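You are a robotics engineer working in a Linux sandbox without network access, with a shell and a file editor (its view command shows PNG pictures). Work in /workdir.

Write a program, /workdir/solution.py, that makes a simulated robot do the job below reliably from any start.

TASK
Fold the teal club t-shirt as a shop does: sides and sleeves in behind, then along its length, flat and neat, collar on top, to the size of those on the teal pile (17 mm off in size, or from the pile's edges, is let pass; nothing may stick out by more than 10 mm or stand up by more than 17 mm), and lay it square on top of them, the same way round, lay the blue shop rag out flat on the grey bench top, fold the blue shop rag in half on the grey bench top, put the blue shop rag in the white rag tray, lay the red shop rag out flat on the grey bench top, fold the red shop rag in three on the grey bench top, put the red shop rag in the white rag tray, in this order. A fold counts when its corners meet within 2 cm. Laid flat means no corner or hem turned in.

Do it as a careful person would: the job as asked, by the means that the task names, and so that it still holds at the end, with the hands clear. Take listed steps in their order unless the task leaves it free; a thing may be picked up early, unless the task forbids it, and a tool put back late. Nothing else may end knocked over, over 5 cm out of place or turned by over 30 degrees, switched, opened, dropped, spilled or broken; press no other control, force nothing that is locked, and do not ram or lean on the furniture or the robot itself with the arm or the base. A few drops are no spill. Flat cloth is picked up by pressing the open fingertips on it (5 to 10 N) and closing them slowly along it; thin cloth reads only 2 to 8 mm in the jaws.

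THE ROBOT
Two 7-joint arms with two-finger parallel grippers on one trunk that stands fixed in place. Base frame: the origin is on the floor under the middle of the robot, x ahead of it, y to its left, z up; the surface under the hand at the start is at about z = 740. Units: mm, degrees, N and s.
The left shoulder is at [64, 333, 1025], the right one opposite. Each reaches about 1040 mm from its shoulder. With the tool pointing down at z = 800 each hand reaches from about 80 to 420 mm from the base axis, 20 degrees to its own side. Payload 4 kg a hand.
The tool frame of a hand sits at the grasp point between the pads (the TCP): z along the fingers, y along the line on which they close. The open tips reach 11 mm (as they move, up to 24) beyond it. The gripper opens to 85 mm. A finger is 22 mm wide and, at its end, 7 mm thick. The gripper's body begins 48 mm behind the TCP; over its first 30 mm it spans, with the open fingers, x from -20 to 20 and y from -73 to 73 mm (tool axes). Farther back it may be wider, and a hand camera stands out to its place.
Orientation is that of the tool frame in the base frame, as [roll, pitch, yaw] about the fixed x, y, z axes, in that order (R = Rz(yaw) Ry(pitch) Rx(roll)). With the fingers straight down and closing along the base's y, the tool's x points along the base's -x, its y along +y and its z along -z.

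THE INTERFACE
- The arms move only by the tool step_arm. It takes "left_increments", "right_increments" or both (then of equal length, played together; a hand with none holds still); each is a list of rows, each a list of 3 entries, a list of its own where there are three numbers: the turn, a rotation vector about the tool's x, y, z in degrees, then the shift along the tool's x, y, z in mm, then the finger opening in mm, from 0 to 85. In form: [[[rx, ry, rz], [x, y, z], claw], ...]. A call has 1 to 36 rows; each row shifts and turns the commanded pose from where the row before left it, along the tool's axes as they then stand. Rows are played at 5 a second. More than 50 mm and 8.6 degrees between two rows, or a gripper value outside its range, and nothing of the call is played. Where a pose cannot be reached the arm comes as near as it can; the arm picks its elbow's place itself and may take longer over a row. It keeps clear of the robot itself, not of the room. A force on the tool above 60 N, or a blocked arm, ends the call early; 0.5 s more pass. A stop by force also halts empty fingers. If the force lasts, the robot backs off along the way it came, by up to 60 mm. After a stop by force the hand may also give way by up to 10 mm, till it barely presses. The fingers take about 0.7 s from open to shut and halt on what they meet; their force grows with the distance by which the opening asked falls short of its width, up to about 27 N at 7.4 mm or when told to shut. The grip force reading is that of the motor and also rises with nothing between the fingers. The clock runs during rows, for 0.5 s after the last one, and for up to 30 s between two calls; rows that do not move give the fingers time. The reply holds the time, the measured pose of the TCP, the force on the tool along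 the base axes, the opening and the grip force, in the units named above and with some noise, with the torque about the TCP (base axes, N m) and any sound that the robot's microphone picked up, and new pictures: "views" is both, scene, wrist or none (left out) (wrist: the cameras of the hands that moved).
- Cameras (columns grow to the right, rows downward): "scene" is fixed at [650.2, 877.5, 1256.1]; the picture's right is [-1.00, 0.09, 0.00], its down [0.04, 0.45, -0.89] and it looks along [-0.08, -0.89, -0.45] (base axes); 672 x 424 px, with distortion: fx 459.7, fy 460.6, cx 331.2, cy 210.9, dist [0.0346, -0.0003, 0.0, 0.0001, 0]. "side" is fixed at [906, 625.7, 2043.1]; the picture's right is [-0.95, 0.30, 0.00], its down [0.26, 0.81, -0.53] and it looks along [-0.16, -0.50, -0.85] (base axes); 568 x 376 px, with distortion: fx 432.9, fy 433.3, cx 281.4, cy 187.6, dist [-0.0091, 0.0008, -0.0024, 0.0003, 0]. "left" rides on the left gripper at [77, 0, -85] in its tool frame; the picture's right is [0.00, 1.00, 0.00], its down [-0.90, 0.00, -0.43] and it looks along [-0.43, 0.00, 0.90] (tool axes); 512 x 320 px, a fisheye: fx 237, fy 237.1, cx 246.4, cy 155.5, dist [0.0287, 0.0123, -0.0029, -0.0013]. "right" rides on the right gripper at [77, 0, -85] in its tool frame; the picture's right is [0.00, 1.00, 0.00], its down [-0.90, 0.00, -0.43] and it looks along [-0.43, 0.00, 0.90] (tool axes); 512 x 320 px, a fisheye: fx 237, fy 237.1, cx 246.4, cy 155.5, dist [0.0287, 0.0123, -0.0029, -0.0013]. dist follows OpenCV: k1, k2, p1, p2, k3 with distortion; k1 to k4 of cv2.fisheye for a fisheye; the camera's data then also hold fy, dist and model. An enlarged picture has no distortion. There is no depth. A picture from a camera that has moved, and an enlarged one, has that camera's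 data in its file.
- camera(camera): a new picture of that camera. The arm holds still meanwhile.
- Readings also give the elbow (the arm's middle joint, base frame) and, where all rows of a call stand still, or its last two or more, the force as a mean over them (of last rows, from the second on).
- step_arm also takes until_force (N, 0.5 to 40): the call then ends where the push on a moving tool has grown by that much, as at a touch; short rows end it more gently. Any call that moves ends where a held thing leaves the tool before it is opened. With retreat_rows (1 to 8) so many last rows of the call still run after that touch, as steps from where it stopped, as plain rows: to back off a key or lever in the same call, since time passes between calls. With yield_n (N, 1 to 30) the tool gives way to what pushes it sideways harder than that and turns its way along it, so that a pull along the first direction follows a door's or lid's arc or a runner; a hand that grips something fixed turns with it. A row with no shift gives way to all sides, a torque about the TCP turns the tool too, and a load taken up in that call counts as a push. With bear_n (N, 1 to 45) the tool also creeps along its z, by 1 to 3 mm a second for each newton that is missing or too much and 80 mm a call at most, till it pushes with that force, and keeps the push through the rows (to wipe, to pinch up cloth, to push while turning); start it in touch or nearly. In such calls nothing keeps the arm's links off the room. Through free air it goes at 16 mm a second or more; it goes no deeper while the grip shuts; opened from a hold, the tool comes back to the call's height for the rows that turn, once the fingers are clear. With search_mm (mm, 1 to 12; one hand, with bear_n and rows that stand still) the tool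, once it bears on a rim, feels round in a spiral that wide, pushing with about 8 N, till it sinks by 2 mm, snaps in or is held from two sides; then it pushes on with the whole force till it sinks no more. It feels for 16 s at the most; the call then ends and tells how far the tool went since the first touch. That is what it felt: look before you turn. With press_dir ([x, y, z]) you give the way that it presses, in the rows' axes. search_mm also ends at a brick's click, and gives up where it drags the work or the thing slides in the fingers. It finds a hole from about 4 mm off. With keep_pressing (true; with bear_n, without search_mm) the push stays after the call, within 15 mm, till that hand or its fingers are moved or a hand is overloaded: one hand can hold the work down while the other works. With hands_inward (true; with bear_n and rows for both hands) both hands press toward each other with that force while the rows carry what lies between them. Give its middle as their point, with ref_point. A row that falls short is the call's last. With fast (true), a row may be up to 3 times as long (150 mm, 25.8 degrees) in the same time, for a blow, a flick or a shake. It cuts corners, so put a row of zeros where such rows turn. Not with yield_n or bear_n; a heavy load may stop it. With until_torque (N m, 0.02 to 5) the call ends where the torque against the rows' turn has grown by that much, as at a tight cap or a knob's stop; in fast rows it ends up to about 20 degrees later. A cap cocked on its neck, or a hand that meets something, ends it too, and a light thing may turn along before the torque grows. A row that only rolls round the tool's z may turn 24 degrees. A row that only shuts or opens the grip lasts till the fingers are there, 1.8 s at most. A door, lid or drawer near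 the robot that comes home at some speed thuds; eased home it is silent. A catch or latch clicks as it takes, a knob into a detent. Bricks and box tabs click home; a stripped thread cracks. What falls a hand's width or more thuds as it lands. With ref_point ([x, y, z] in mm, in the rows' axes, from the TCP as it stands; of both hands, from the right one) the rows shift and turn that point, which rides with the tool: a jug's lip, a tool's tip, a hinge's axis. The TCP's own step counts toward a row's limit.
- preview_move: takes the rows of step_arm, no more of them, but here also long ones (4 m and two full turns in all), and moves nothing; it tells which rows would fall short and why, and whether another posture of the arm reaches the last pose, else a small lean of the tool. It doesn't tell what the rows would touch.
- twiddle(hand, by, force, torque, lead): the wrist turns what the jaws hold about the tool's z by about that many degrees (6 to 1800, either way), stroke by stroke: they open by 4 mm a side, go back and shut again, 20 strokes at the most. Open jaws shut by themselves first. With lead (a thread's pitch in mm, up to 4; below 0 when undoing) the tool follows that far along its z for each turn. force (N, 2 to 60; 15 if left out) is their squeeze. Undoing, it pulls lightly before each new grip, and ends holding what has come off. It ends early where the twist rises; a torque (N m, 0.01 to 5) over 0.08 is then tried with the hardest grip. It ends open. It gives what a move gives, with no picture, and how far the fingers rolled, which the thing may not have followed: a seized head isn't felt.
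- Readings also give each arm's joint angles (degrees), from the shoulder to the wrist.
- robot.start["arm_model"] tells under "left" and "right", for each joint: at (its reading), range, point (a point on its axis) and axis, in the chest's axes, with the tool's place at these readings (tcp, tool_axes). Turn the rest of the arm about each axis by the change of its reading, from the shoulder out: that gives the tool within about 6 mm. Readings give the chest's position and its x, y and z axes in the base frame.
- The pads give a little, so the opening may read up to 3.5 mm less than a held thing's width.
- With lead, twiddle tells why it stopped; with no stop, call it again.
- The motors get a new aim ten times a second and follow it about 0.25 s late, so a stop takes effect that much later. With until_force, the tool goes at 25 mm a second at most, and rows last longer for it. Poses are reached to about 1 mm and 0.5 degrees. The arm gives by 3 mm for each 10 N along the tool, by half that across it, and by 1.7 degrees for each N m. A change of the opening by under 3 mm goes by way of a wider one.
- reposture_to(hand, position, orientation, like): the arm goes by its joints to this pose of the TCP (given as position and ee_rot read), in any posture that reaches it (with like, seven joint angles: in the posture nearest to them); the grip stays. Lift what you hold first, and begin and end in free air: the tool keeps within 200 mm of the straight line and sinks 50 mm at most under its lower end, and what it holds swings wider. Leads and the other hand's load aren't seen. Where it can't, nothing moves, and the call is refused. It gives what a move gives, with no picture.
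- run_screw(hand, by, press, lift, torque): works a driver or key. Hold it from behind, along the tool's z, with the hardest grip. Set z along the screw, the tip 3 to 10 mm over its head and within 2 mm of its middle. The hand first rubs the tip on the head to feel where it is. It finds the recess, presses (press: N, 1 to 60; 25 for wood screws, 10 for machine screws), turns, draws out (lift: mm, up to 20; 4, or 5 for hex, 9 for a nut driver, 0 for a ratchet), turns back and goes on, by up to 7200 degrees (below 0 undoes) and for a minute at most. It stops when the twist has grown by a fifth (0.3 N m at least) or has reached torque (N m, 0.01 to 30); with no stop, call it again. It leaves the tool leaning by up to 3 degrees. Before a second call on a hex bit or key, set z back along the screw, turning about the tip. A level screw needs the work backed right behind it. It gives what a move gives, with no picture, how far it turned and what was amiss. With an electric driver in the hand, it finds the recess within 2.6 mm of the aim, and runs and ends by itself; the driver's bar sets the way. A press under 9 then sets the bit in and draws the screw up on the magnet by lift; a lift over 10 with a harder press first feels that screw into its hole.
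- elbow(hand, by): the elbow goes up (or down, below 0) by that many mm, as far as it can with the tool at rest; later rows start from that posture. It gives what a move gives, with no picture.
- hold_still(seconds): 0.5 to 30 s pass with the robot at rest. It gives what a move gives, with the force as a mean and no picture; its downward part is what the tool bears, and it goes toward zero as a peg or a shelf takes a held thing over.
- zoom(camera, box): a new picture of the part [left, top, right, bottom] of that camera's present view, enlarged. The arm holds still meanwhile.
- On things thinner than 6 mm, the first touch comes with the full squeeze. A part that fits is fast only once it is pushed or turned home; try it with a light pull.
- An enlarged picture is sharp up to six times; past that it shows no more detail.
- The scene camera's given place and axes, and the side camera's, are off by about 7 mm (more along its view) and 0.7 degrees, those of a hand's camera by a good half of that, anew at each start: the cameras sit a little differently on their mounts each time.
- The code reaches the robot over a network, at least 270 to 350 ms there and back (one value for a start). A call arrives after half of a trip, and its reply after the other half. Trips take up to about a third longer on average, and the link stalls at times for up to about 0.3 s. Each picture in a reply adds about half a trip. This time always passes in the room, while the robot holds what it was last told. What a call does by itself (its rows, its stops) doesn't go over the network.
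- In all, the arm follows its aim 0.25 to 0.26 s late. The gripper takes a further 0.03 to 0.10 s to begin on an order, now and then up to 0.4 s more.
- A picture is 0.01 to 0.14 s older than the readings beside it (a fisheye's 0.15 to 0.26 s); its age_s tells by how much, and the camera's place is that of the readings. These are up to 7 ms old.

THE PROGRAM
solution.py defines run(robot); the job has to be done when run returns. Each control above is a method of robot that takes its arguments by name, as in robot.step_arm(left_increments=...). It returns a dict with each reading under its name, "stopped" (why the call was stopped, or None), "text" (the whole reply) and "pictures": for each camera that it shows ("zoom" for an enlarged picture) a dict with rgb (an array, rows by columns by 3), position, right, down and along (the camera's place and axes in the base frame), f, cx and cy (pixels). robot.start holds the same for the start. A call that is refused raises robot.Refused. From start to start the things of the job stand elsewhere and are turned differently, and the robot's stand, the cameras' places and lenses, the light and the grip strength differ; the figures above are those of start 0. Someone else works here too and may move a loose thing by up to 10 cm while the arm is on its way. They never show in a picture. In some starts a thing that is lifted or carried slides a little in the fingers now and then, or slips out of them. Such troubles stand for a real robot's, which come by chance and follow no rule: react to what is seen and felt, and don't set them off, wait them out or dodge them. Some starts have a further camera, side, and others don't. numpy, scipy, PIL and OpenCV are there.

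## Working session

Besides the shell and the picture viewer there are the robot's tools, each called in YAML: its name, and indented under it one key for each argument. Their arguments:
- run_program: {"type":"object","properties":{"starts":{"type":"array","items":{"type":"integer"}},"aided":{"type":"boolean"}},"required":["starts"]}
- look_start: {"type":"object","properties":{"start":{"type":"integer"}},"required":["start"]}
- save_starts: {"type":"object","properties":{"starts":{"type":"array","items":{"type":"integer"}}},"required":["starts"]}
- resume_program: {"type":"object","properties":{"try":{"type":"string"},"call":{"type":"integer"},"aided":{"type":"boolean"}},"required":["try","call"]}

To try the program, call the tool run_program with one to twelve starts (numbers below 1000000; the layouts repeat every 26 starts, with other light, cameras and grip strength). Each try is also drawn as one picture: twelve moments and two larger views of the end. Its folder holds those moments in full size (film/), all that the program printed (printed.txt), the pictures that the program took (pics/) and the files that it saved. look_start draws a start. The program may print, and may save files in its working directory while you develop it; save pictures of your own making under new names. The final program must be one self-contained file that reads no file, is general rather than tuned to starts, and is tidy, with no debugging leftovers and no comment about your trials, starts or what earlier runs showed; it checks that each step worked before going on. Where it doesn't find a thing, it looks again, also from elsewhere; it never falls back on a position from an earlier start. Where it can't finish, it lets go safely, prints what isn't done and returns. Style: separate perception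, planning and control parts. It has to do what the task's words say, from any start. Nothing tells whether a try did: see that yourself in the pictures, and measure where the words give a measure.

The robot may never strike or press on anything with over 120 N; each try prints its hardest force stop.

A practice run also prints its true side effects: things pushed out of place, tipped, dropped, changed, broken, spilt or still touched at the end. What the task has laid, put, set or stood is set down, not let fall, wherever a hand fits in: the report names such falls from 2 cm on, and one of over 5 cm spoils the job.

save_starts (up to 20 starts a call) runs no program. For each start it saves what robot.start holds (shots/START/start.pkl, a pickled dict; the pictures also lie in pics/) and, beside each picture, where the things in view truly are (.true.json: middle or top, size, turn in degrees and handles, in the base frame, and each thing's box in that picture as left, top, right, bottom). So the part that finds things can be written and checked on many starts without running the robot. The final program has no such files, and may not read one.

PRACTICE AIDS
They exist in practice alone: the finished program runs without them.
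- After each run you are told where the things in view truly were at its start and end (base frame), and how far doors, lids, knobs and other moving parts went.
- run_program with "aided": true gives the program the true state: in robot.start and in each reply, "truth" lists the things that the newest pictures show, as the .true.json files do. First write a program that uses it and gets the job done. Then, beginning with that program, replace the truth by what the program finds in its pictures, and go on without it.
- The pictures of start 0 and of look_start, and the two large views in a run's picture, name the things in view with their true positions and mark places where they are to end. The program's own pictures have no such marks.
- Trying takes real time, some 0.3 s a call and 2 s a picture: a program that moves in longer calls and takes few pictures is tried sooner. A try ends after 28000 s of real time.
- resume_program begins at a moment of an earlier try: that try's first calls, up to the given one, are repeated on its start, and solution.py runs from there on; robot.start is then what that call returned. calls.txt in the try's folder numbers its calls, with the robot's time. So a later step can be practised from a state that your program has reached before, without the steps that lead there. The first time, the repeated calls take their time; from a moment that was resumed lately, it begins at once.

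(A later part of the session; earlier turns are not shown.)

View /workdir/out/ov0.png

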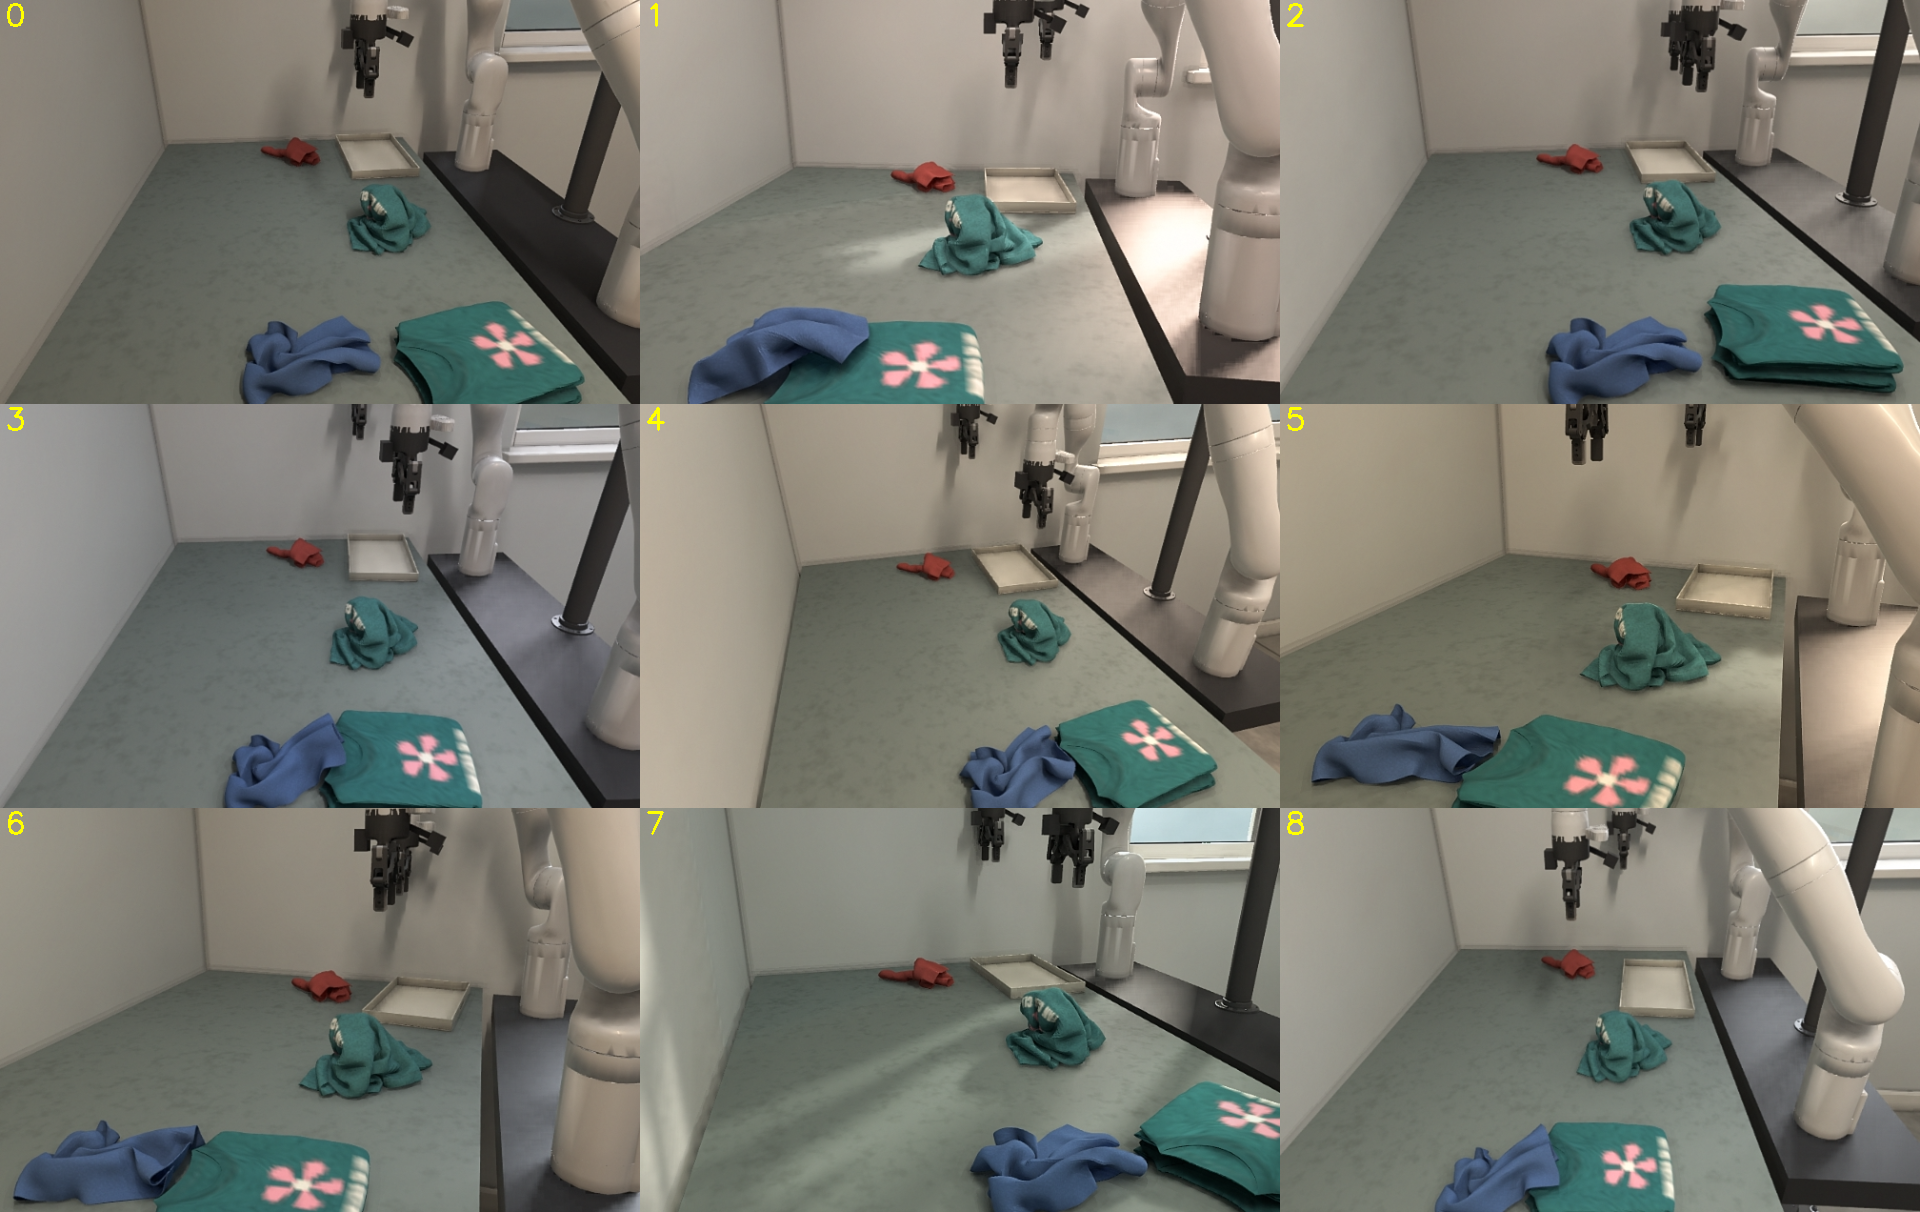

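View /workdir/out/ov1.png

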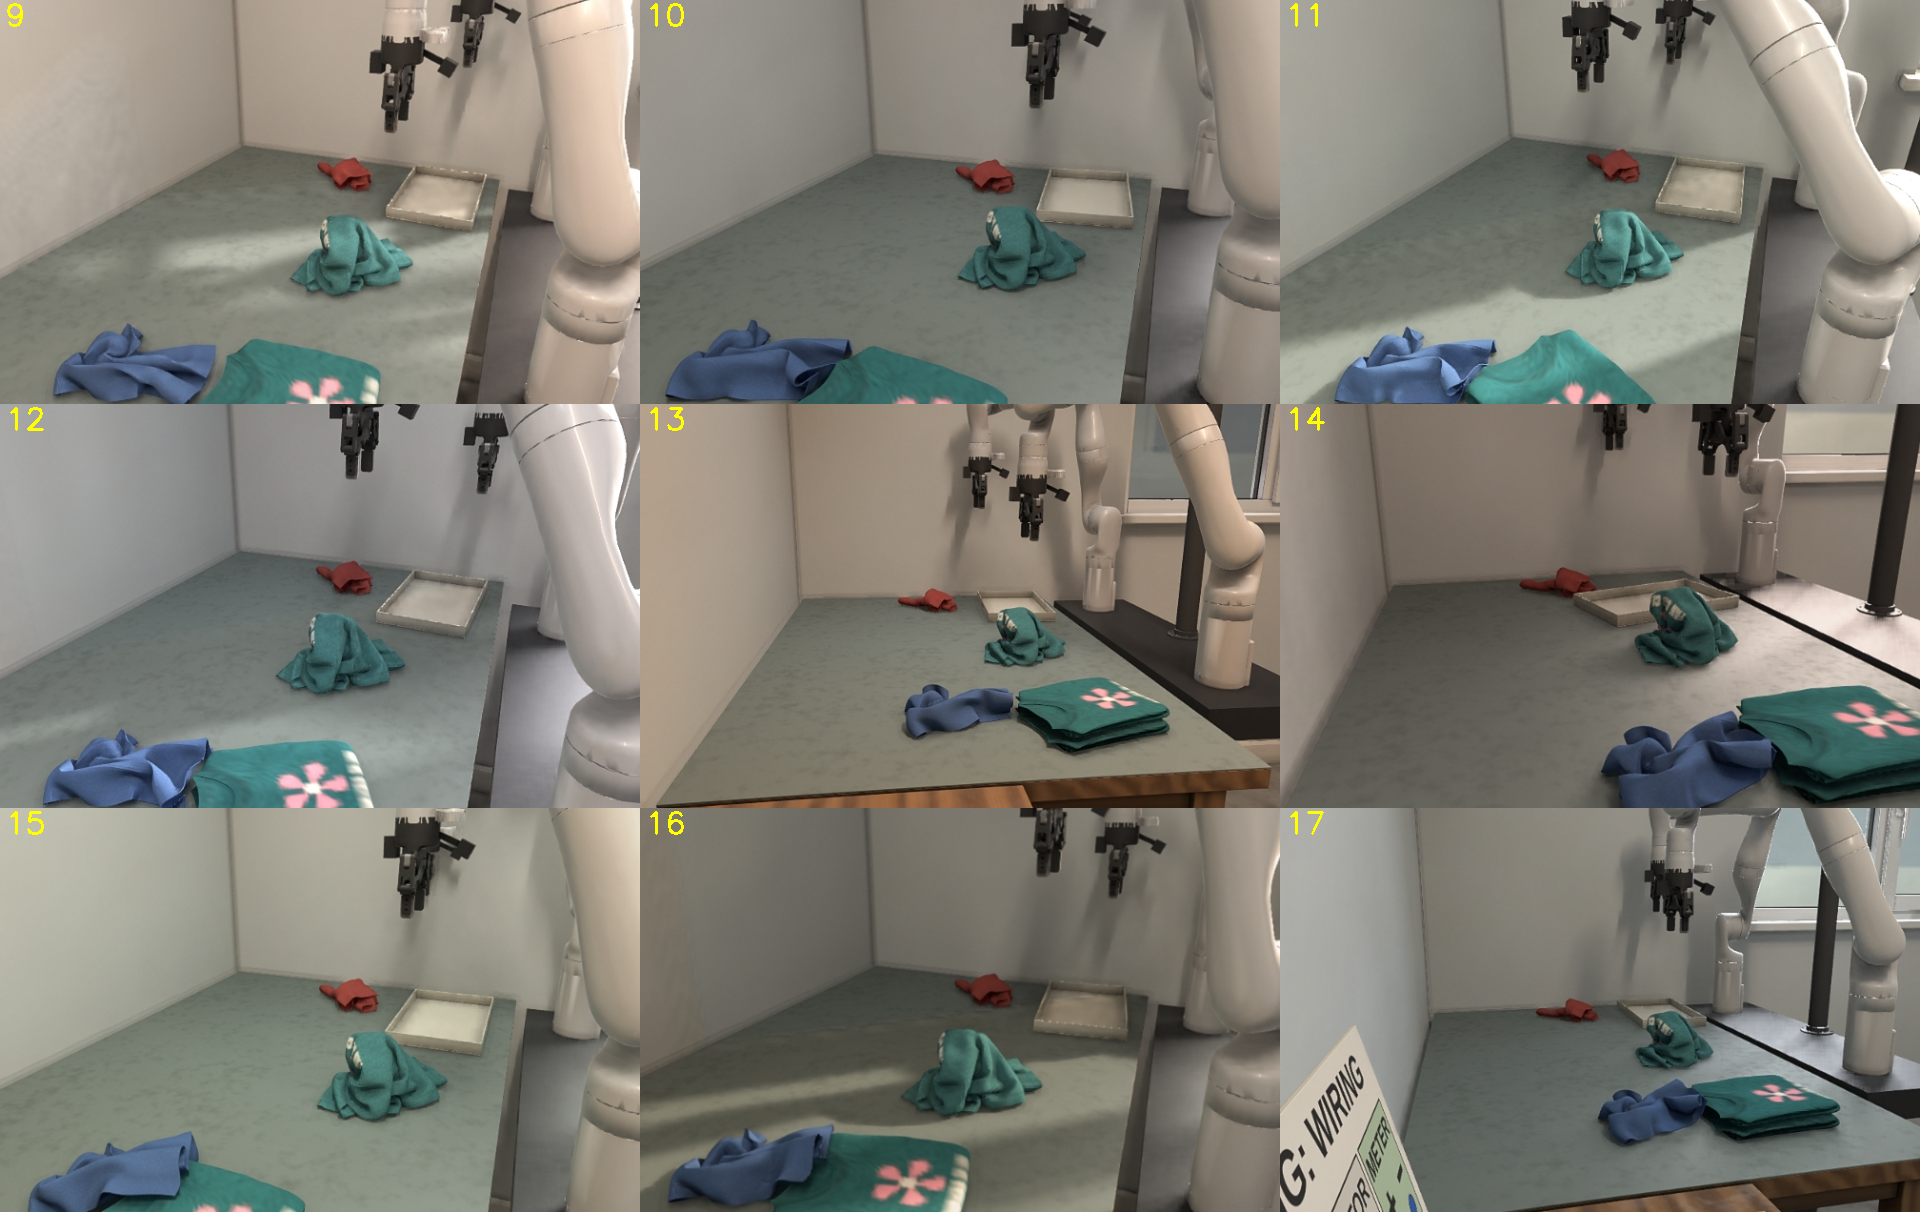

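```bash
cd /workdir; mkdir -p src exp; cat > src/base0.py <<'E'
import math, time, pickle
import numpy as np, cv2
from scipy.spatial.transform import Rotation as Rot, Slerp

HANDS=('left','right')
def down(yaw=0.0, tilt=0.0):
    """tool pointing down, closing along base y turned by yaw; tilt about the tool's y"""
    return Rot.from_euler('z',yaw,degrees=True)*Rot.from_euler('xyz',[180,0,180],degrees=True)*Rot.from_euler('y',tilt,degrees=True)

class Arms:
    def __init__(s,robot):
        s.r=robot; s.last=robot.start; s.state={}; s.update(robot.start)
        s.grip={h:(85.0 if s.state[h+'_width']>80 else 0.0) for h in HANDS}
    def update(s,rep):
        s.last=rep
        for k,v in rep.items(): s.state[k]=v
        return rep
    def pos(s,h): return np.array(s.state[h+'_position'],float)
    def rot(s,h): return Rot.from_euler('xyz',s.state[h+'_ee_rot'],degrees=True)
    def rows(s,h,poses):
        p,R=s.pos(h),s.rot(h); out=[]
        for q,Q,g in poses:
            out.append([(R.inv()*Q).as_rotvec(degrees=True).tolist(),R.inv().apply(np.array(q)-p).tolist(),float(g)])
            p,R=np.array(q,float),Q
        return out
    def play(s,paths,**kw):
        n=len(next(iter(paths.values())))
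        for i in range(0,n,36):
            a={h+'_increments':s.rows(h,v[i:i+36]) for h,v in paths.items()}
            k=dict(kw)
            if i+36<n: k['views']='none'
            t=time.time()
            rep=s.update(s.r.step_arm(**a,**k))
            print('  step',n,'real %.1f'%(time.time()-t),'t',rep['t'],rep['stopped'],*[(h,rep.get(h+'_position'),rep.get(h+'_ee_rot'),rep.get(h+'_force'),rep.get(h+'_width'),rep.get(h+'_gripper_force')) for h in paths],flush=True)
            for h,v in paths.items(): s.grip[h]=v[min(n,i+36)-1][2]
            if rep['stopped']: print(rep['text']); break
        return rep
    def go(s,step=40,turn=8,hold=0,**kw):
        tg={h:kw.pop(h) for h in HANDS if h in kw}
        n=1; T={}
        for h,t in tg.items():
            p=s.pos(h) if t[0] is None else np.array(t[0],float)
            R=s.rot(h) if len(t)<2 or t[1] is None else t[1]
            g=s.grip[h] if len(t)<3 or t[2] is None else t[2]
            T[h]=(p,R,g)
            n=max(n,math.ceil(np.linalg.norm(p-s.pos(h))/step),math.ceil(math.degrees((s.rot(h).inv()*R).magnitude())/turn))
        paths={}
        for h,(p,R,g) in T.items():
            sl=Slerp([0,1],Rot.concatenate([s.rot(h),R]))
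            paths[h]=[(s.pos(h)+(p-s.pos(h))*(i/n),sl(i/n),g) for i in range(1,n+1)]+[(p,R,g)]*hold
        return s.play(paths,**kw)
    def cam(s,c):
        t=time.time(); rep=s.r.camera(camera=c); print('  cam',c,'real %.1f'%(time.time()-t),flush=True)
        s.truth=rep.get('truth')
        return rep['pictures'][c]
E
cat > exp/e1.py <<'E'
def run(robot):
    A=Arms(robot)
    th={t['name']:t for t in robot.start['truth']}
    print(robot.start['truth'])
    A.go(left=([420,400,1000],down(0,-25)),right=([450,-300,1100],down(0)))
    A.cam('left')
    c=np.array(th['teal club t-shirt']['centre'])
    A.go(left=([c[0],c[1],1000],down(0,25)))
    A.cam('left')
    A.go(left=([c[0],c[1],880],down(0)))
    A.go(left=([c[0],c[1],800],down(0)),step=20)
    A.go(left=(None,None,0),hold=3)
    A.go(left=([500,50,1350],None,None),hold=5)
    print(A.last['text'])
    A.cam('scene');A.cam('side')
    print(A.truth)
    A.go(right=([450,-350,1050],Rot.from_euler('z',90,degrees=True)*down(0,-65)))
    A.cam('right')
    r=robot.hold_still(seconds=2); print(r['text'])
E
cat src/base0.py exp/e1.py > solution.py
```

```text
(no output)
```

run_program:
  starts: [0]
  aided: true

```text
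start 0: the program ran to its end; ended at 26 s after 13 calls; force stops 0; side effects: none; picture: runs/003_start0/film.png
truly, at the start (base frame, mm): teal club t-shirt middle [408.0, 25.0, 772.0], its own corners (two of the hem, then the upper outer ends) [[396.0, 103.0, 741.0], [411.0, 32.0, 741.0], [314.0, -33.0, 741.0], [479.0, 86.0, 741.0]], the middle of its top edge [393.0, -61.0, 745.0], 21% lying open; blue shop rag middle [627.0, 401.0, 756.0], its own corners [[677.0, 325.0, 741.0], [665.0, 438.0, 741.0], [523.0, 416.0, 741.0], [551.0, 303.0, 741.0]], 31% lying open; grey bench top top [610.0, -10.0, 740.0], turned -90.0 degrees; white rag tray top [341.0, -432.0, 744.0], turned -89.0 degrees; red shop rag middle [587.0, -444.0, 761.0], its own corners [[574.0, -444.0, 741.0], [520.0, -406.0, 761.0], [517.0, -448.0, 768.0], [705.0, -503.0, 752.0]], 22% lying open; white rag tray middle [341.0, -432.0, 754.0], turned -89.0 degrees
truly, at the end (base frame, mm): teal club t-shirt middle [408.0, 25.0, 772.0], its own corners (two of the hem, then the upper outer ends) [[396.0, 103.0, 741.0], [411.0, 32.0, 741.0], [314.0, -33.0, 741.0], [479.0, 86.0, 741.0]], the middle of its top edge [393.0, -61.0, 745.0], 21% lying open; blue shop rag middle [627.0, 401.0, 756.0], its own corners [[677.0, 325.0, 741.0], [665.0, 438.0, 741.0], [523.0, 416.0, 741.0], [551.0, 303.0, 741.0]], 31% lying open; grey bench top top [610.0, -10.0, 740.0], turned -90.0 degrees; white rag tray top [341.0, -432.0, 744.0], turned -89.0 degrees; red shop rag middle [587.0, -444.0, 761.0], its own corners [[574.0, -444.0, 741.0], [520.0, -406.0, 761.0], [517.0, -448.0, 768.0], [705.0, -503.0, 752.0]], 22% lying open; white rag tray middle [341.0, -432.0, 754.0], turned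 -89.0 degrees
op': [341.0, -432.0, 744.0], 'size': [320.0, 190.0], 'yaw': -89.0}, {'name': 'red shop rag', 'centre': [587.0, -444.0, 761.0], 'corners': [[515.0, -418.0, 741.0], [566.0, -508.0, 752.0], [705.0, -503.0, 752.0], [583.0, -366.0, 757.0]], 'top_z': 800.0, 'own_corners': [[574.0, -444.0, 741.0], [520.0, -406.0, 761.0], [517.0, -448.0, 768.0], [705.0, -503.0, 752.0]], 'lies_open': 0.22}, {'name': 'white rag tray', 'centre': [341.0, -432.0, 754.0], 'size': [330.0, 200.0, 28.0], 'yaw': -89.0, 'tilt': 0, 'foot_top_z': [740.0, 768.0]}]
  step 14 real 2.1 t 22.2 stopped in row 14 (right hand): the arm was blocked; the commanded pose is now the measured one ('right', [449.4, -343.1, 1056.2], [171.5, 59.5, -104.7], [-0.5, -0.4, 0.6], 85.2, 0.0)
t: 22.2
left_position: [440.0, 40.5, 1044.2]
left_ee_rot: [-179.2, -4.0, -179.3]
left_force: [0.5, 1.1, -0.6]
left_ft_torque: [-0.02, 0.0, -0.01]
left_width: 0.1
left_gripper_force: 21.7
left_joint angles: [175.5, -47.9, 94.4, 75.3, 44.0, 97.1, 107.2]
left_elbow: [365.3, 340.9, 1315.2]
right_position: [449.4, -343.1, 1056.2]
right_ee_rot: [171.5, 59.5, -104.7]
right_force: [-0.5, -0.4, 0.6]
right_ft_torque: [-0.03, 0.01, 0.02]
right_width: 85.2
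right_gripper_force: 0.0
right_joint angles: [-24.3, 29.6, 19.7, 96.8, -51.7, 102.0, -42.8]
right_elbow: [251.0, -420.4, 1391.6]
right joints allow a turn about the tool's z of: [140.0, -230.0]
the right forearm leant on something, up to 24 N
chest position: [0.1, 0.1, 1024.9]
chest axes: [[1.0, 0.0, 0.0], [0.0, 1.0, -0.0003], [0.0, 0.0003, 1.0]]
stops so far: 1
stopped in row 14 (right hand): the arm was blocked; the commanded pose is now the measured one
  cam right real 1.4
t: 25.5
left_position: [439.9, 40.6, 1044.1]
left_ee_rot: [-179.2, -4.0, -179.3]
left_force: [0.0, 0.6, -0.5]
left_mean force: [-0.03, 0.1, -0.06]
left_ft_torque: [0.0, 0.03, 0.01]
left_width: 0.1
left_gripper_force: 21.8
left_joint angles: [175.5, -47.9, 94.4, 75.3, 44.0, 97.0, 107.2]
left_elbow: [365.3, 340.9, 1315.2]
right_position: [449.4, -343.1, 1056.2]
right_ee_rot: [171.5, 59.5, -104.8]
right_force: [-0.1, 0.8, 0.1]
right_mean force: [0.12, 0.16, -0.09]
right_ft_torque: [0.02, 0.02, -0.01]
right_width: 85.2
right_gripper_force: 0.1
right_joint angles: [-24.2, 29.6, 19.7, 96.7, -51.7, 102.0, -42.9]
right_elbow: [244.6, -424.0, 1390.4]
the right forearm leant on something, up to 8 N
chest position: [0.0, 0.2, 1024.9]
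chest axes: [[1.0, 0.0, 0.0001], [0.0, 1.0, -0.0003], [-0.0001, 0.0003, 1.0]]
stops so far: 1
```

```bash
cd /workdir; ls -R runs/003_start0; cat runs/003_start0/calls.txt | cut -c1-200; grep -E "step|cam |stopped|leant" runs/003_start0/printed.txt | cut -c1-400
```

```text
runs/003_start0:
calls.txt
film
film.png
pics
printed.txt
solution.py

runs/003_start0/film:
00_0s.png
01_0s.png
02_10s.png
03_10s.png
04_16s.png
05_16s.png
06_18s.png
07_18s.png
08_26s.png
09_26s.png
10_26s.png
11_26s.png

runs/003_start0/pics:
000_left.json
000_left.png
000_right.json
000_right.png
000_scene.json
000_scene.png
000_side.json
000_side.png
002_left.json
002_left.png
005_left.json
005_left.png
011_scene.json
011_scene.png
012_side.json
012_side.png
014_right.json
014_right.png
1 4.5 s step_arm
2 4.9 s camera
3 9.8 s step_arm
4 10.1 s camera
5 11.9 s step_arm
6 13.2 s step_arm
7 15.6 s step_arm
8 17.5 s step_arm
9 17.8 s camera
10 18.3 s camera
11 22.2 s step_arm
12 22.6 s camera
13 25.5 s hold_still
  step 13 real 2.3 t 4.5 None ('left', [420.4, 399.9, 1000.7], [-179.9, 24.9, 179.9], [-0.6, -0.2, -0.1], 85.3, 0.2) ('right', [450.5, -300.2, 1100.0], [180.0, 0.0, -180.0], [0.6, -0.2, 0.3], 85.2, 0.1)
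  cam left real 1.3
  step 10 real 2.5 t 9.8 None ('left', [410.4, 52.6, 999.1], [180.0, -20.9, -179.8], [-1.1, -0.1, 0.5], 85.3, 0.0)
  cam left real 1.0
  step 4 real 0.9 t 11.9 None ('left', [410.5, 33.0, 910.7], [-179.5, -5.4, -179.4], [-0.1, 0.0, 0.2], 85.3, 0.1)
  step 6 real 0.6 t 13.2 None ('left', [411.3, 31.8, 891.0], [-179.5, -4.2, -179.3], [0.0, 0.7, 0.4], 85.3, 0.0)
  step 4 real 1.1 t 15.6 None ('left', [411.2, 31.8, 891.2], [-179.5, -4.2, -179.3], [-0.9, 0.0, 0.0], 0.1, 21.5)
  step 17 real 1.3 t 17.5 None ('left', [440.0, 40.7, 1044.3], [-179.1, -4.0, -179.3], [0.7, 0.1, -0.1], 0.1, 21.1)
  cam scene real 0.7
  cam side real 0.6
  step 14 real 2.1 t 22.2 stopped in row 14 (right hand): the arm was blocked; the commanded pose is now the measured one ('right', [449.4, -343.1, 1056.2], [171.5, 59.5, -104.7], [-0.5, -0.4, 0.6], 85.2, 0.0)
the right forearm leant on something, up to 24 N
stopped in row 14 (right hand): the arm was blocked; the commanded pose is now the measured one
  cam right real 1.4
the right forearm leant on something, up to 8 N
```

View /workdir/runs/003_start0/film.png

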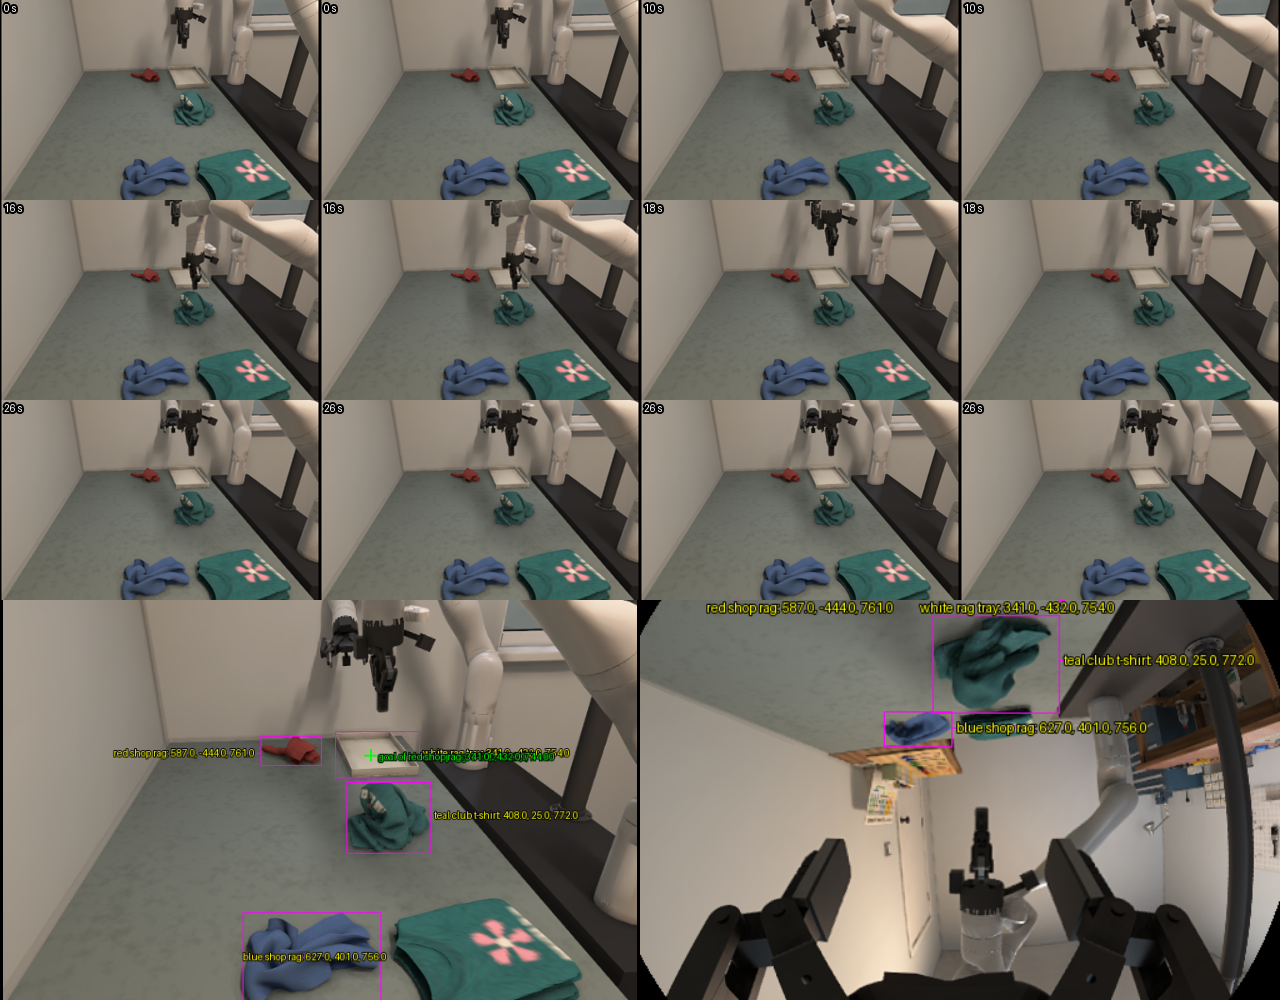

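```bash
cd /workdir; grep -vE "^\[\{" runs/003_start0/printed.txt | sed -n 8,32p | cut -c1-400; python3 - <<'E'
import pickle,numpy as np
for s in (0,1,2,5):
    st=pickle.load(open(f'shots/{s}/start.pkl','rb'))
    for h in ('left','right'):
        print(s,h,st[h+'_joint angles'],st[h+'_elbow'])
E
```

```text
  step 17 real 1.3 t 17.5 None ('left', [440.0, 40.7, 1044.3], [-179.1, -4.0, -179.3], [0.7, 0.1, -0.1], 0.1, 21.1)
t: 17.5
left_position: [440.0, 40.7, 1044.3]
left_ee_rot: [-179.1, -4.0, -179.3]
left_force: [0.7, 0.1, -0.1]
left_ft_torque: [0.02, -0.02, 0.0]
left_width: 0.1
left_gripper_force: 21.1
left_joint angles: [175.4, -47.8, 94.4, 75.3, 43.9, 97.0, 107.2]
left_elbow: [365.3, 340.9, 1315.2]
left hand out of reach, approached as far as the arm can: row 5 (row 5: joint 1 at its end (1 is at the shoulder); short by 40.0 mm and 0.0 degrees)
right_position: [450.6, -300.3, 1100.1]
right_ee_rot: [180.0, 0.0, -180.0]
right_force: [-0.5, -0.7, 0.0]
right_ft_torque: [0.0, -0.02, 0.0]
right_width: 85.2
right_gripper_force: 0.1
right_joint angles: [36.9, 12.1, 41.8, 85.6, -8.0, 85.4, -175.1]
right_elbow: [137.9, -280.1, 1435.1]
left joints allow a turn about the tool's z of: [70.0, -280.0]
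chest position: [0.1, -0.1, 1024.9]
chest axes: [[1.0, 0.0, 0.0], [0.0, 1.0, 0.0], [0.0, 0.0, 1.0]]
  cam scene real 0.7
  cam side real 0.6
  step 14 real 2.1 t 22.2 stopped in row 14 (right hand): the arm was blocked; the commanded pose is now the measured one ('right', [449.4, -343.1, 1056.2], [171.5, 59.5, -104.7], [-0.5, -0.4, 0.6], 85.2, 0.0)
0 left [50.5, 36.9, 9.9, 54.9, -6.0, 88.6, 137.6] [226.1, 140.0, 1362.0]
0 right [-0.1, 10.1, 33.9, 104.0, -6.0, 67.7, -144.2] [136.4, -340.6, 1438.2]
1 left [32.5, 24.7, -23.8, 78.2, 9.9, 79.1, 123.7] [209.3, 242.7, 1409.3]
1 right [-96.7, -28.1, -53.8, 108.3, -22.3, 89.3, -133.2] [77.7, -128.1, 1394.9]
2 left [40.2, 20.6, -7.2, 84.4, 2.6, 75.1, 132.4] [172.8, 237.3, 1417.5]
2 right [-100.3, -28.3, -61.5, 117.4, -25.2, 78.4, -132.6] [88.6, -125.3, 1392.8]
5 left [34.6, 45.2, -8.0, 32.5, 5.8, 102.5, 141.0] [305.0, 164.1, 1323.3]
5 right [24.3, 14.4, 56.5, 87.1, -12.0, 85.0, -147.5] [164.0, -292.1, 1430.9]
```

View /workdir/runs/003_start0/pics/002_left.png

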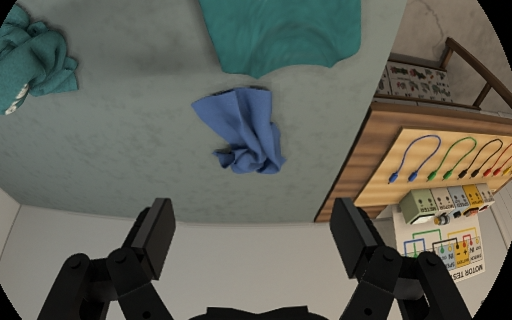

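```bash
cd /workdir; cat > exp/e2.py <<'E'
def run(robot):
    A=Arms(robot)
    th={t['name']:t for t in robot.start['truth']}
    def J(): print('J',A.state['left_joint angles'],A.state['right_joint angles'])
    def T():
        for t in A.truth:
            if 'own_corners' in t: print('T',t)
    A.go(left=([500,400,1000],down(0,35)),right=([450,-300,1100],down(0)));J()
    A.cam('left')
    c=np.array(th['teal club t-shirt']['centre'])
    A.go(left=([c[0]+50,c[1],1000],down(0,25)));J()
    A.cam('left')
    A.go(left=([c[0],c[1],880],down(0)));J()
    A.go(left=([c[0],c[1],800],down(0)),step=20);J()
    A.go(left=(None,None,0),hold=3)
    A.go(left=([500,50,1300],None,None),hold=5);J()
    print(A.last['text'])
    A.cam('scene');A.cam('side');T()
    r=robot.hold_still(seconds=2); print(r['text'])
    A.cam('scene');T()
    print(robot.preview_move(right_increments=[[[0,0,90],[0,0,100],85],[[0,60,0],[-600,0,0],85]])['text'])
E
cat src/base0.py exp/e2.py > solution.py
```

```text
(no output)
```

run_program:
  starts: [0]
  aided: true

```text
start 0: the program ran to its end; ended at 25 s after 13 calls; force stops 0; side effects: club tee is still touched; picture: runs/004_start0/film.png
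truly, at the start (base frame, mm): teal club t-shirt middle [408.0, 25.0, 772.0], its own corners (two of the hem, then the upper outer ends) [[396.0, 103.0, 741.0], [411.0, 32.0, 741.0], [314.0, -33.0, 741.0], [479.0, 86.0, 741.0]], the middle of its top edge [393.0, -61.0, 745.0], 21% lying open; blue shop rag middle [627.0, 401.0, 756.0], its own corners [[677.0, 325.0, 741.0], [665.0, 438.0, 741.0], [523.0, 416.0, 741.0], [551.0, 303.0, 741.0]], 31% lying open; grey bench top top [610.0, -10.0, 740.0], turned -90.0 degrees; white rag tray top [341.0, -432.0, 744.0], turned -89.0 degrees; red shop rag middle [587.0, -444.0, 761.0], its own corners [[574.0, -444.0, 741.0], [520.0, -406.0, 761.0], [517.0, -448.0, 768.0], [705.0, -503.0, 752.0]], 22% lying open; white rag tray middle [341.0, -432.0, 754.0], turned -89.0 degrees
truly, at the end (base frame, mm): teal club t-shirt middle [480.0, 52.0, 1125.0], its own corners (two of the hem, then the upper outer ends) [[465.0, 95.0, 1060.0], [473.0, 58.0, 1112.0], [421.0, 9.0, 1041.0], [513.0, 96.0, 973.0]], the middle of its top edge [489.0, 35.0, 1036.0], 12% lying open; blue shop rag middle [627.0, 401.0, 756.0], its own corners [[677.0, 325.0, 741.0], [665.0, 438.0, 741.0], [523.0, 416.0, 741.0], [551.0, 303.0, 741.0]], 31% lying open; grey bench top top [610.0, -10.0, 740.0], turned -90.0 degrees; white rag tray top [341.0, -432.0, 744.0], turned -89.0 degrees; red shop rag middle [587.0, -444.0, 761.0], its own corners [[574.0, -444.0, 741.0], [520.0, -406.0, 761.0], [517.0, -448.0, 768.0], [705.0, -503.0, 752.0]], 22% lying open; white rag tray middle [341.0, -432.0, 754.0], turned -89.0 degrees
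1.0, 756.0], 'corners': [[517.0, 431.0, 754.0], [551.0, 303.0, 741.0], [712.0, 366.0, 741.0], [697.0, 476.0, 741.0]], 'top_z': 791.0, 'own_corners': [[677.0, 325.0, 741.0], [665.0, 438.0, 741.0], [523.0, 416.0, 741.0], [551.0, 303.0, 741.0]], 'lies_open': 0.31}
T {'name': 'red shop rag', 'centre': [587.0, -444.0, 761.0], 'corners': [[515.0, -418.0, 741.0], [566.0, -508.0, 752.0], [705.0, -503.0, 752.0], [583.0, -366.0, 757.0]], 'top_z': 800.0, 'own_corners': [[574.0, -444.0, 741.0], [520.0, -406.0, 761.0], [517.0, -448.0, 768.0], [705.0, -503.0, 752.0]], 'lies_open': 0.22}
t: 23.7
left_position: [484.7, 44.3, 1207.6]
left_ee_rot: [-180.0, 0.1, 179.7]
left_force: [-0.7, 0.3, -0.1]
left_mean force: [-0.08, -0.09, -0.49]
left_ft_torque: [-0.01, 0.01, 0.03]
left_width: 9.2
left_gripper_force: 26.7
left_joint angles: [25.7, 35.1, -28.3, 29.7, 17.9, 117.3, 139.3]
left_elbow: [279.7, 235.0, 1369.3]
right_position: [450.7, -299.5, 1100.2]
right_ee_rot: [180.0, 0.0, -180.0]
right_force: [0.7, 0.2, 0.5]
right_mean force: [0.08, 0.07, -0.15]
right_ft_torque: [0.02, 0.01, -0.01]
right_width: 85.2
right_gripper_force: 0.0
right_joint angles: [36.7, 12.0, 41.3, 85.5, -7.9, 85.4, -175.4]
right_elbow: [137.9, -281.1, 1435.1]
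chest position: [0.1, -0.1, 1024.9]
chest axes: [[1.0, 0.0, 0.0], [0.0, 1.0, 0.0], [0.0, 0.0, 1.0]]
  cam scene real 1.4
T {'name': 'teal club t-shirt', 'centre': [480.0, 52.0, 1125.0], 'corners': [[390.0, 69.0, 1111.0], [433.0, -13.0, 1064.0], [551.0, 34.0, 1019.0], [500.0, 116.0, 988.0]], 'top_z': 1224.0, 'own_corners': [[465.0, 95.0, 1060.0], [473.0, 58.0, 1112.0], [421.0, 9.0, 1041.0], [514.0, 97.0, 973.0]], 'lies_open': 0.12, 'neck': [489.0, 36.0, 1036.0]}
T {'name': 'blue shop rag', 'centre': [627.0, 401.0, 756.0], 'corners': [[517.0, 431.0, 754.0], [551.0, 303.0, 741.0], [712.0, 366.0, 741.0], [697.0, 476.0, 741.0]], 'top_z': 791.0, 'own_corners': [[677.0, 325.0, 741.0], [665.0, 438.0, 741.0], [523.0, 416.0, 741.0], [551.0, 303.0, 741.0]], 'lies_open': 0.31}
T {'name': 'red shop rag', 'centre': [587.0, -444.0, 761.0], 'corners': [[515.0, -418.0, 741.0], [566.0, -508.0, 752.0], [705.0, -503.0, 752.0], [583.0, -366.0, 757.0]], 'top_z': 800.0, 'own_corners': [[574.0, -444.0, 741.0], [520.0, -406.0, 761.0], [517.0, -448.0, 768.0], [705.0, -503.0, 752.0]], 'lies_open': 0.22}
right hand would fall short: row 1, 2 (row 1: joint 6, 7 at its end (1 is at the shoulder); short by 34.0 mm and 32.0 degrees; no clear posture reaches the last pose from here)
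```

```bash
cd /workdir; grep -E "step|cam |stopped|leant|^J|reach" runs/004_start0/printed.txt | cut -c1-300; cat > tools/mont.py <<'E'
import sys,cv2,numpy as np
# mont.py out cols scale files...
out,cols,sc=sys.argv[1],int(sys.argv[2]),float(sys.argv[3])
ims=[]
for f in sys.argv[4:]:
    im=cv2.imread(f); im=cv2.resize(im,None,fx=sc,fy=sc,interpolation=cv2.INTER_AREA if sc<1 else cv2.INTER_CUBIC)
    cv2.putText(im,f.split('/')[-1][:-4],(4,14),0,0.5,(0,255,255),1); ims.append(im)
H=max(i.shape[0] for i in ims);W=max(i.shape[1] for i in ims)
rows=(len(ims)+cols-1)//cols
M=np.zeros((rows*H,cols*W,3),np.uint8)
for k,i in enumerate(ims): M[k//cols*H:k//cols*H+i.shape[0],k%cols*W:k%cols*W+i.shape[1]]=i
cv2.imwrite(out,M)
E
ls runs/004_start0/pics; python3 tools/mont.py out/m.png 2 1.2 $(ls runs/004_start0/pics/0*.png | grep -v 000_ | head -4)
```

```text
  step 13 real 2.1 t 4.1 None ('left', [500.2, 398.5, 1000.5], [179.8, -34.9, -179.9], [-0.6, -0.2, -0.1], 85.3, 0.2) ('right', [450.6, -299.6, 1100.2], [180.0, 0.0, -180.0], [0.6, -0.2, 0.3], 85.2, 0.1)
J [-16.7, 50.4, -27.3, 51.4, 18.2, 116.9, 175.0] [36.7, 12.0, 41.3, 85.5, -7.9, 85.4, -175.4]
  cam left real 1.7
  step 10 real 1.8 t 8.2 None ('left', [457.6, 25.5, 1000.7], [180.0, -25.2, 179.9], [-1.1, -0.1, 0.5], 85.3, 0.0)
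J [18.1, 48.6, -30.7, 51.2, 5.7, 103.8, 137.1] [36.7, 12.0, 41.3, 85.5, -7.9, 85.4, -175.4]
  cam left real 1.1
  step 4 real 1.2 t 11.2 None ('left', [408.6, 25.6, 879.5], [-179.8, 0.1, -179.8], [-0.1, -0.1, 0.2], 85.3, 0.1)
J [15.2, 37.7, -40.7, 96.7, 28.6, 56.2, 113.6] [36.7, 12.0, 41.3, 85.5, -7.9, 85.4, -175.4]
  step 4 real 3.1 t 12.8 None ('left', [407.3, 24.2, 800.1], [180.0, -0.1, 179.8], [0.0, 0.6, 0.7], 85.3, 0.2)
J [18.6, 44.8, -35.6, 100.9, 34.8, 45.9, 108.8] [36.7, 12.0, 41.3, 85.5, -7.9, 85.4, -175.4]
  step 4 real 15.7 t 16.2 None ('left', [407.3, 24.1, 800.9], [-179.8, 0.1, 179.8], [-0.6, -0.3, 1.1], 9.6, 26.9)
  step 18 real 17.1 t 19.9 None ('left', [484.6, 44.1, 1207.7], [-180.0, 0.1, 179.7], [1.1, -0.5, -1.3], 9.2, 27.4)
J [25.7, 35.1, -28.2, 29.7, 17.9, 117.3, 139.3] [36.7, 12.0, 41.3, 85.5, -7.9, 85.4, -175.4]
left hand out of reach, approached as far as the arm can: row 11 (row 11: joint 6 at its end (1 is at the shoulder); short by 15.0 mm and 0.0 degrees)
  cam scene real 1.7
  cam side real 1.9
  cam scene real 1.4
right hand would fall short: row 1, 2 (row 1: joint 6, 7 at its end (1 is at the shoulder); short by 34.0 mm and 32.0 degrees; no clear posture reaches the last pose from here)
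000_left.json
000_left.png
000_right.json
000_right.png
000_scene.json
000_scene.png
000_side.json
000_side.png
002_left.json
002_left.png
005_left.json
005_left.png
011_scene.json
011_scene.png
012_side.json
012_side.png
014_scene.json
014_scene.png
```

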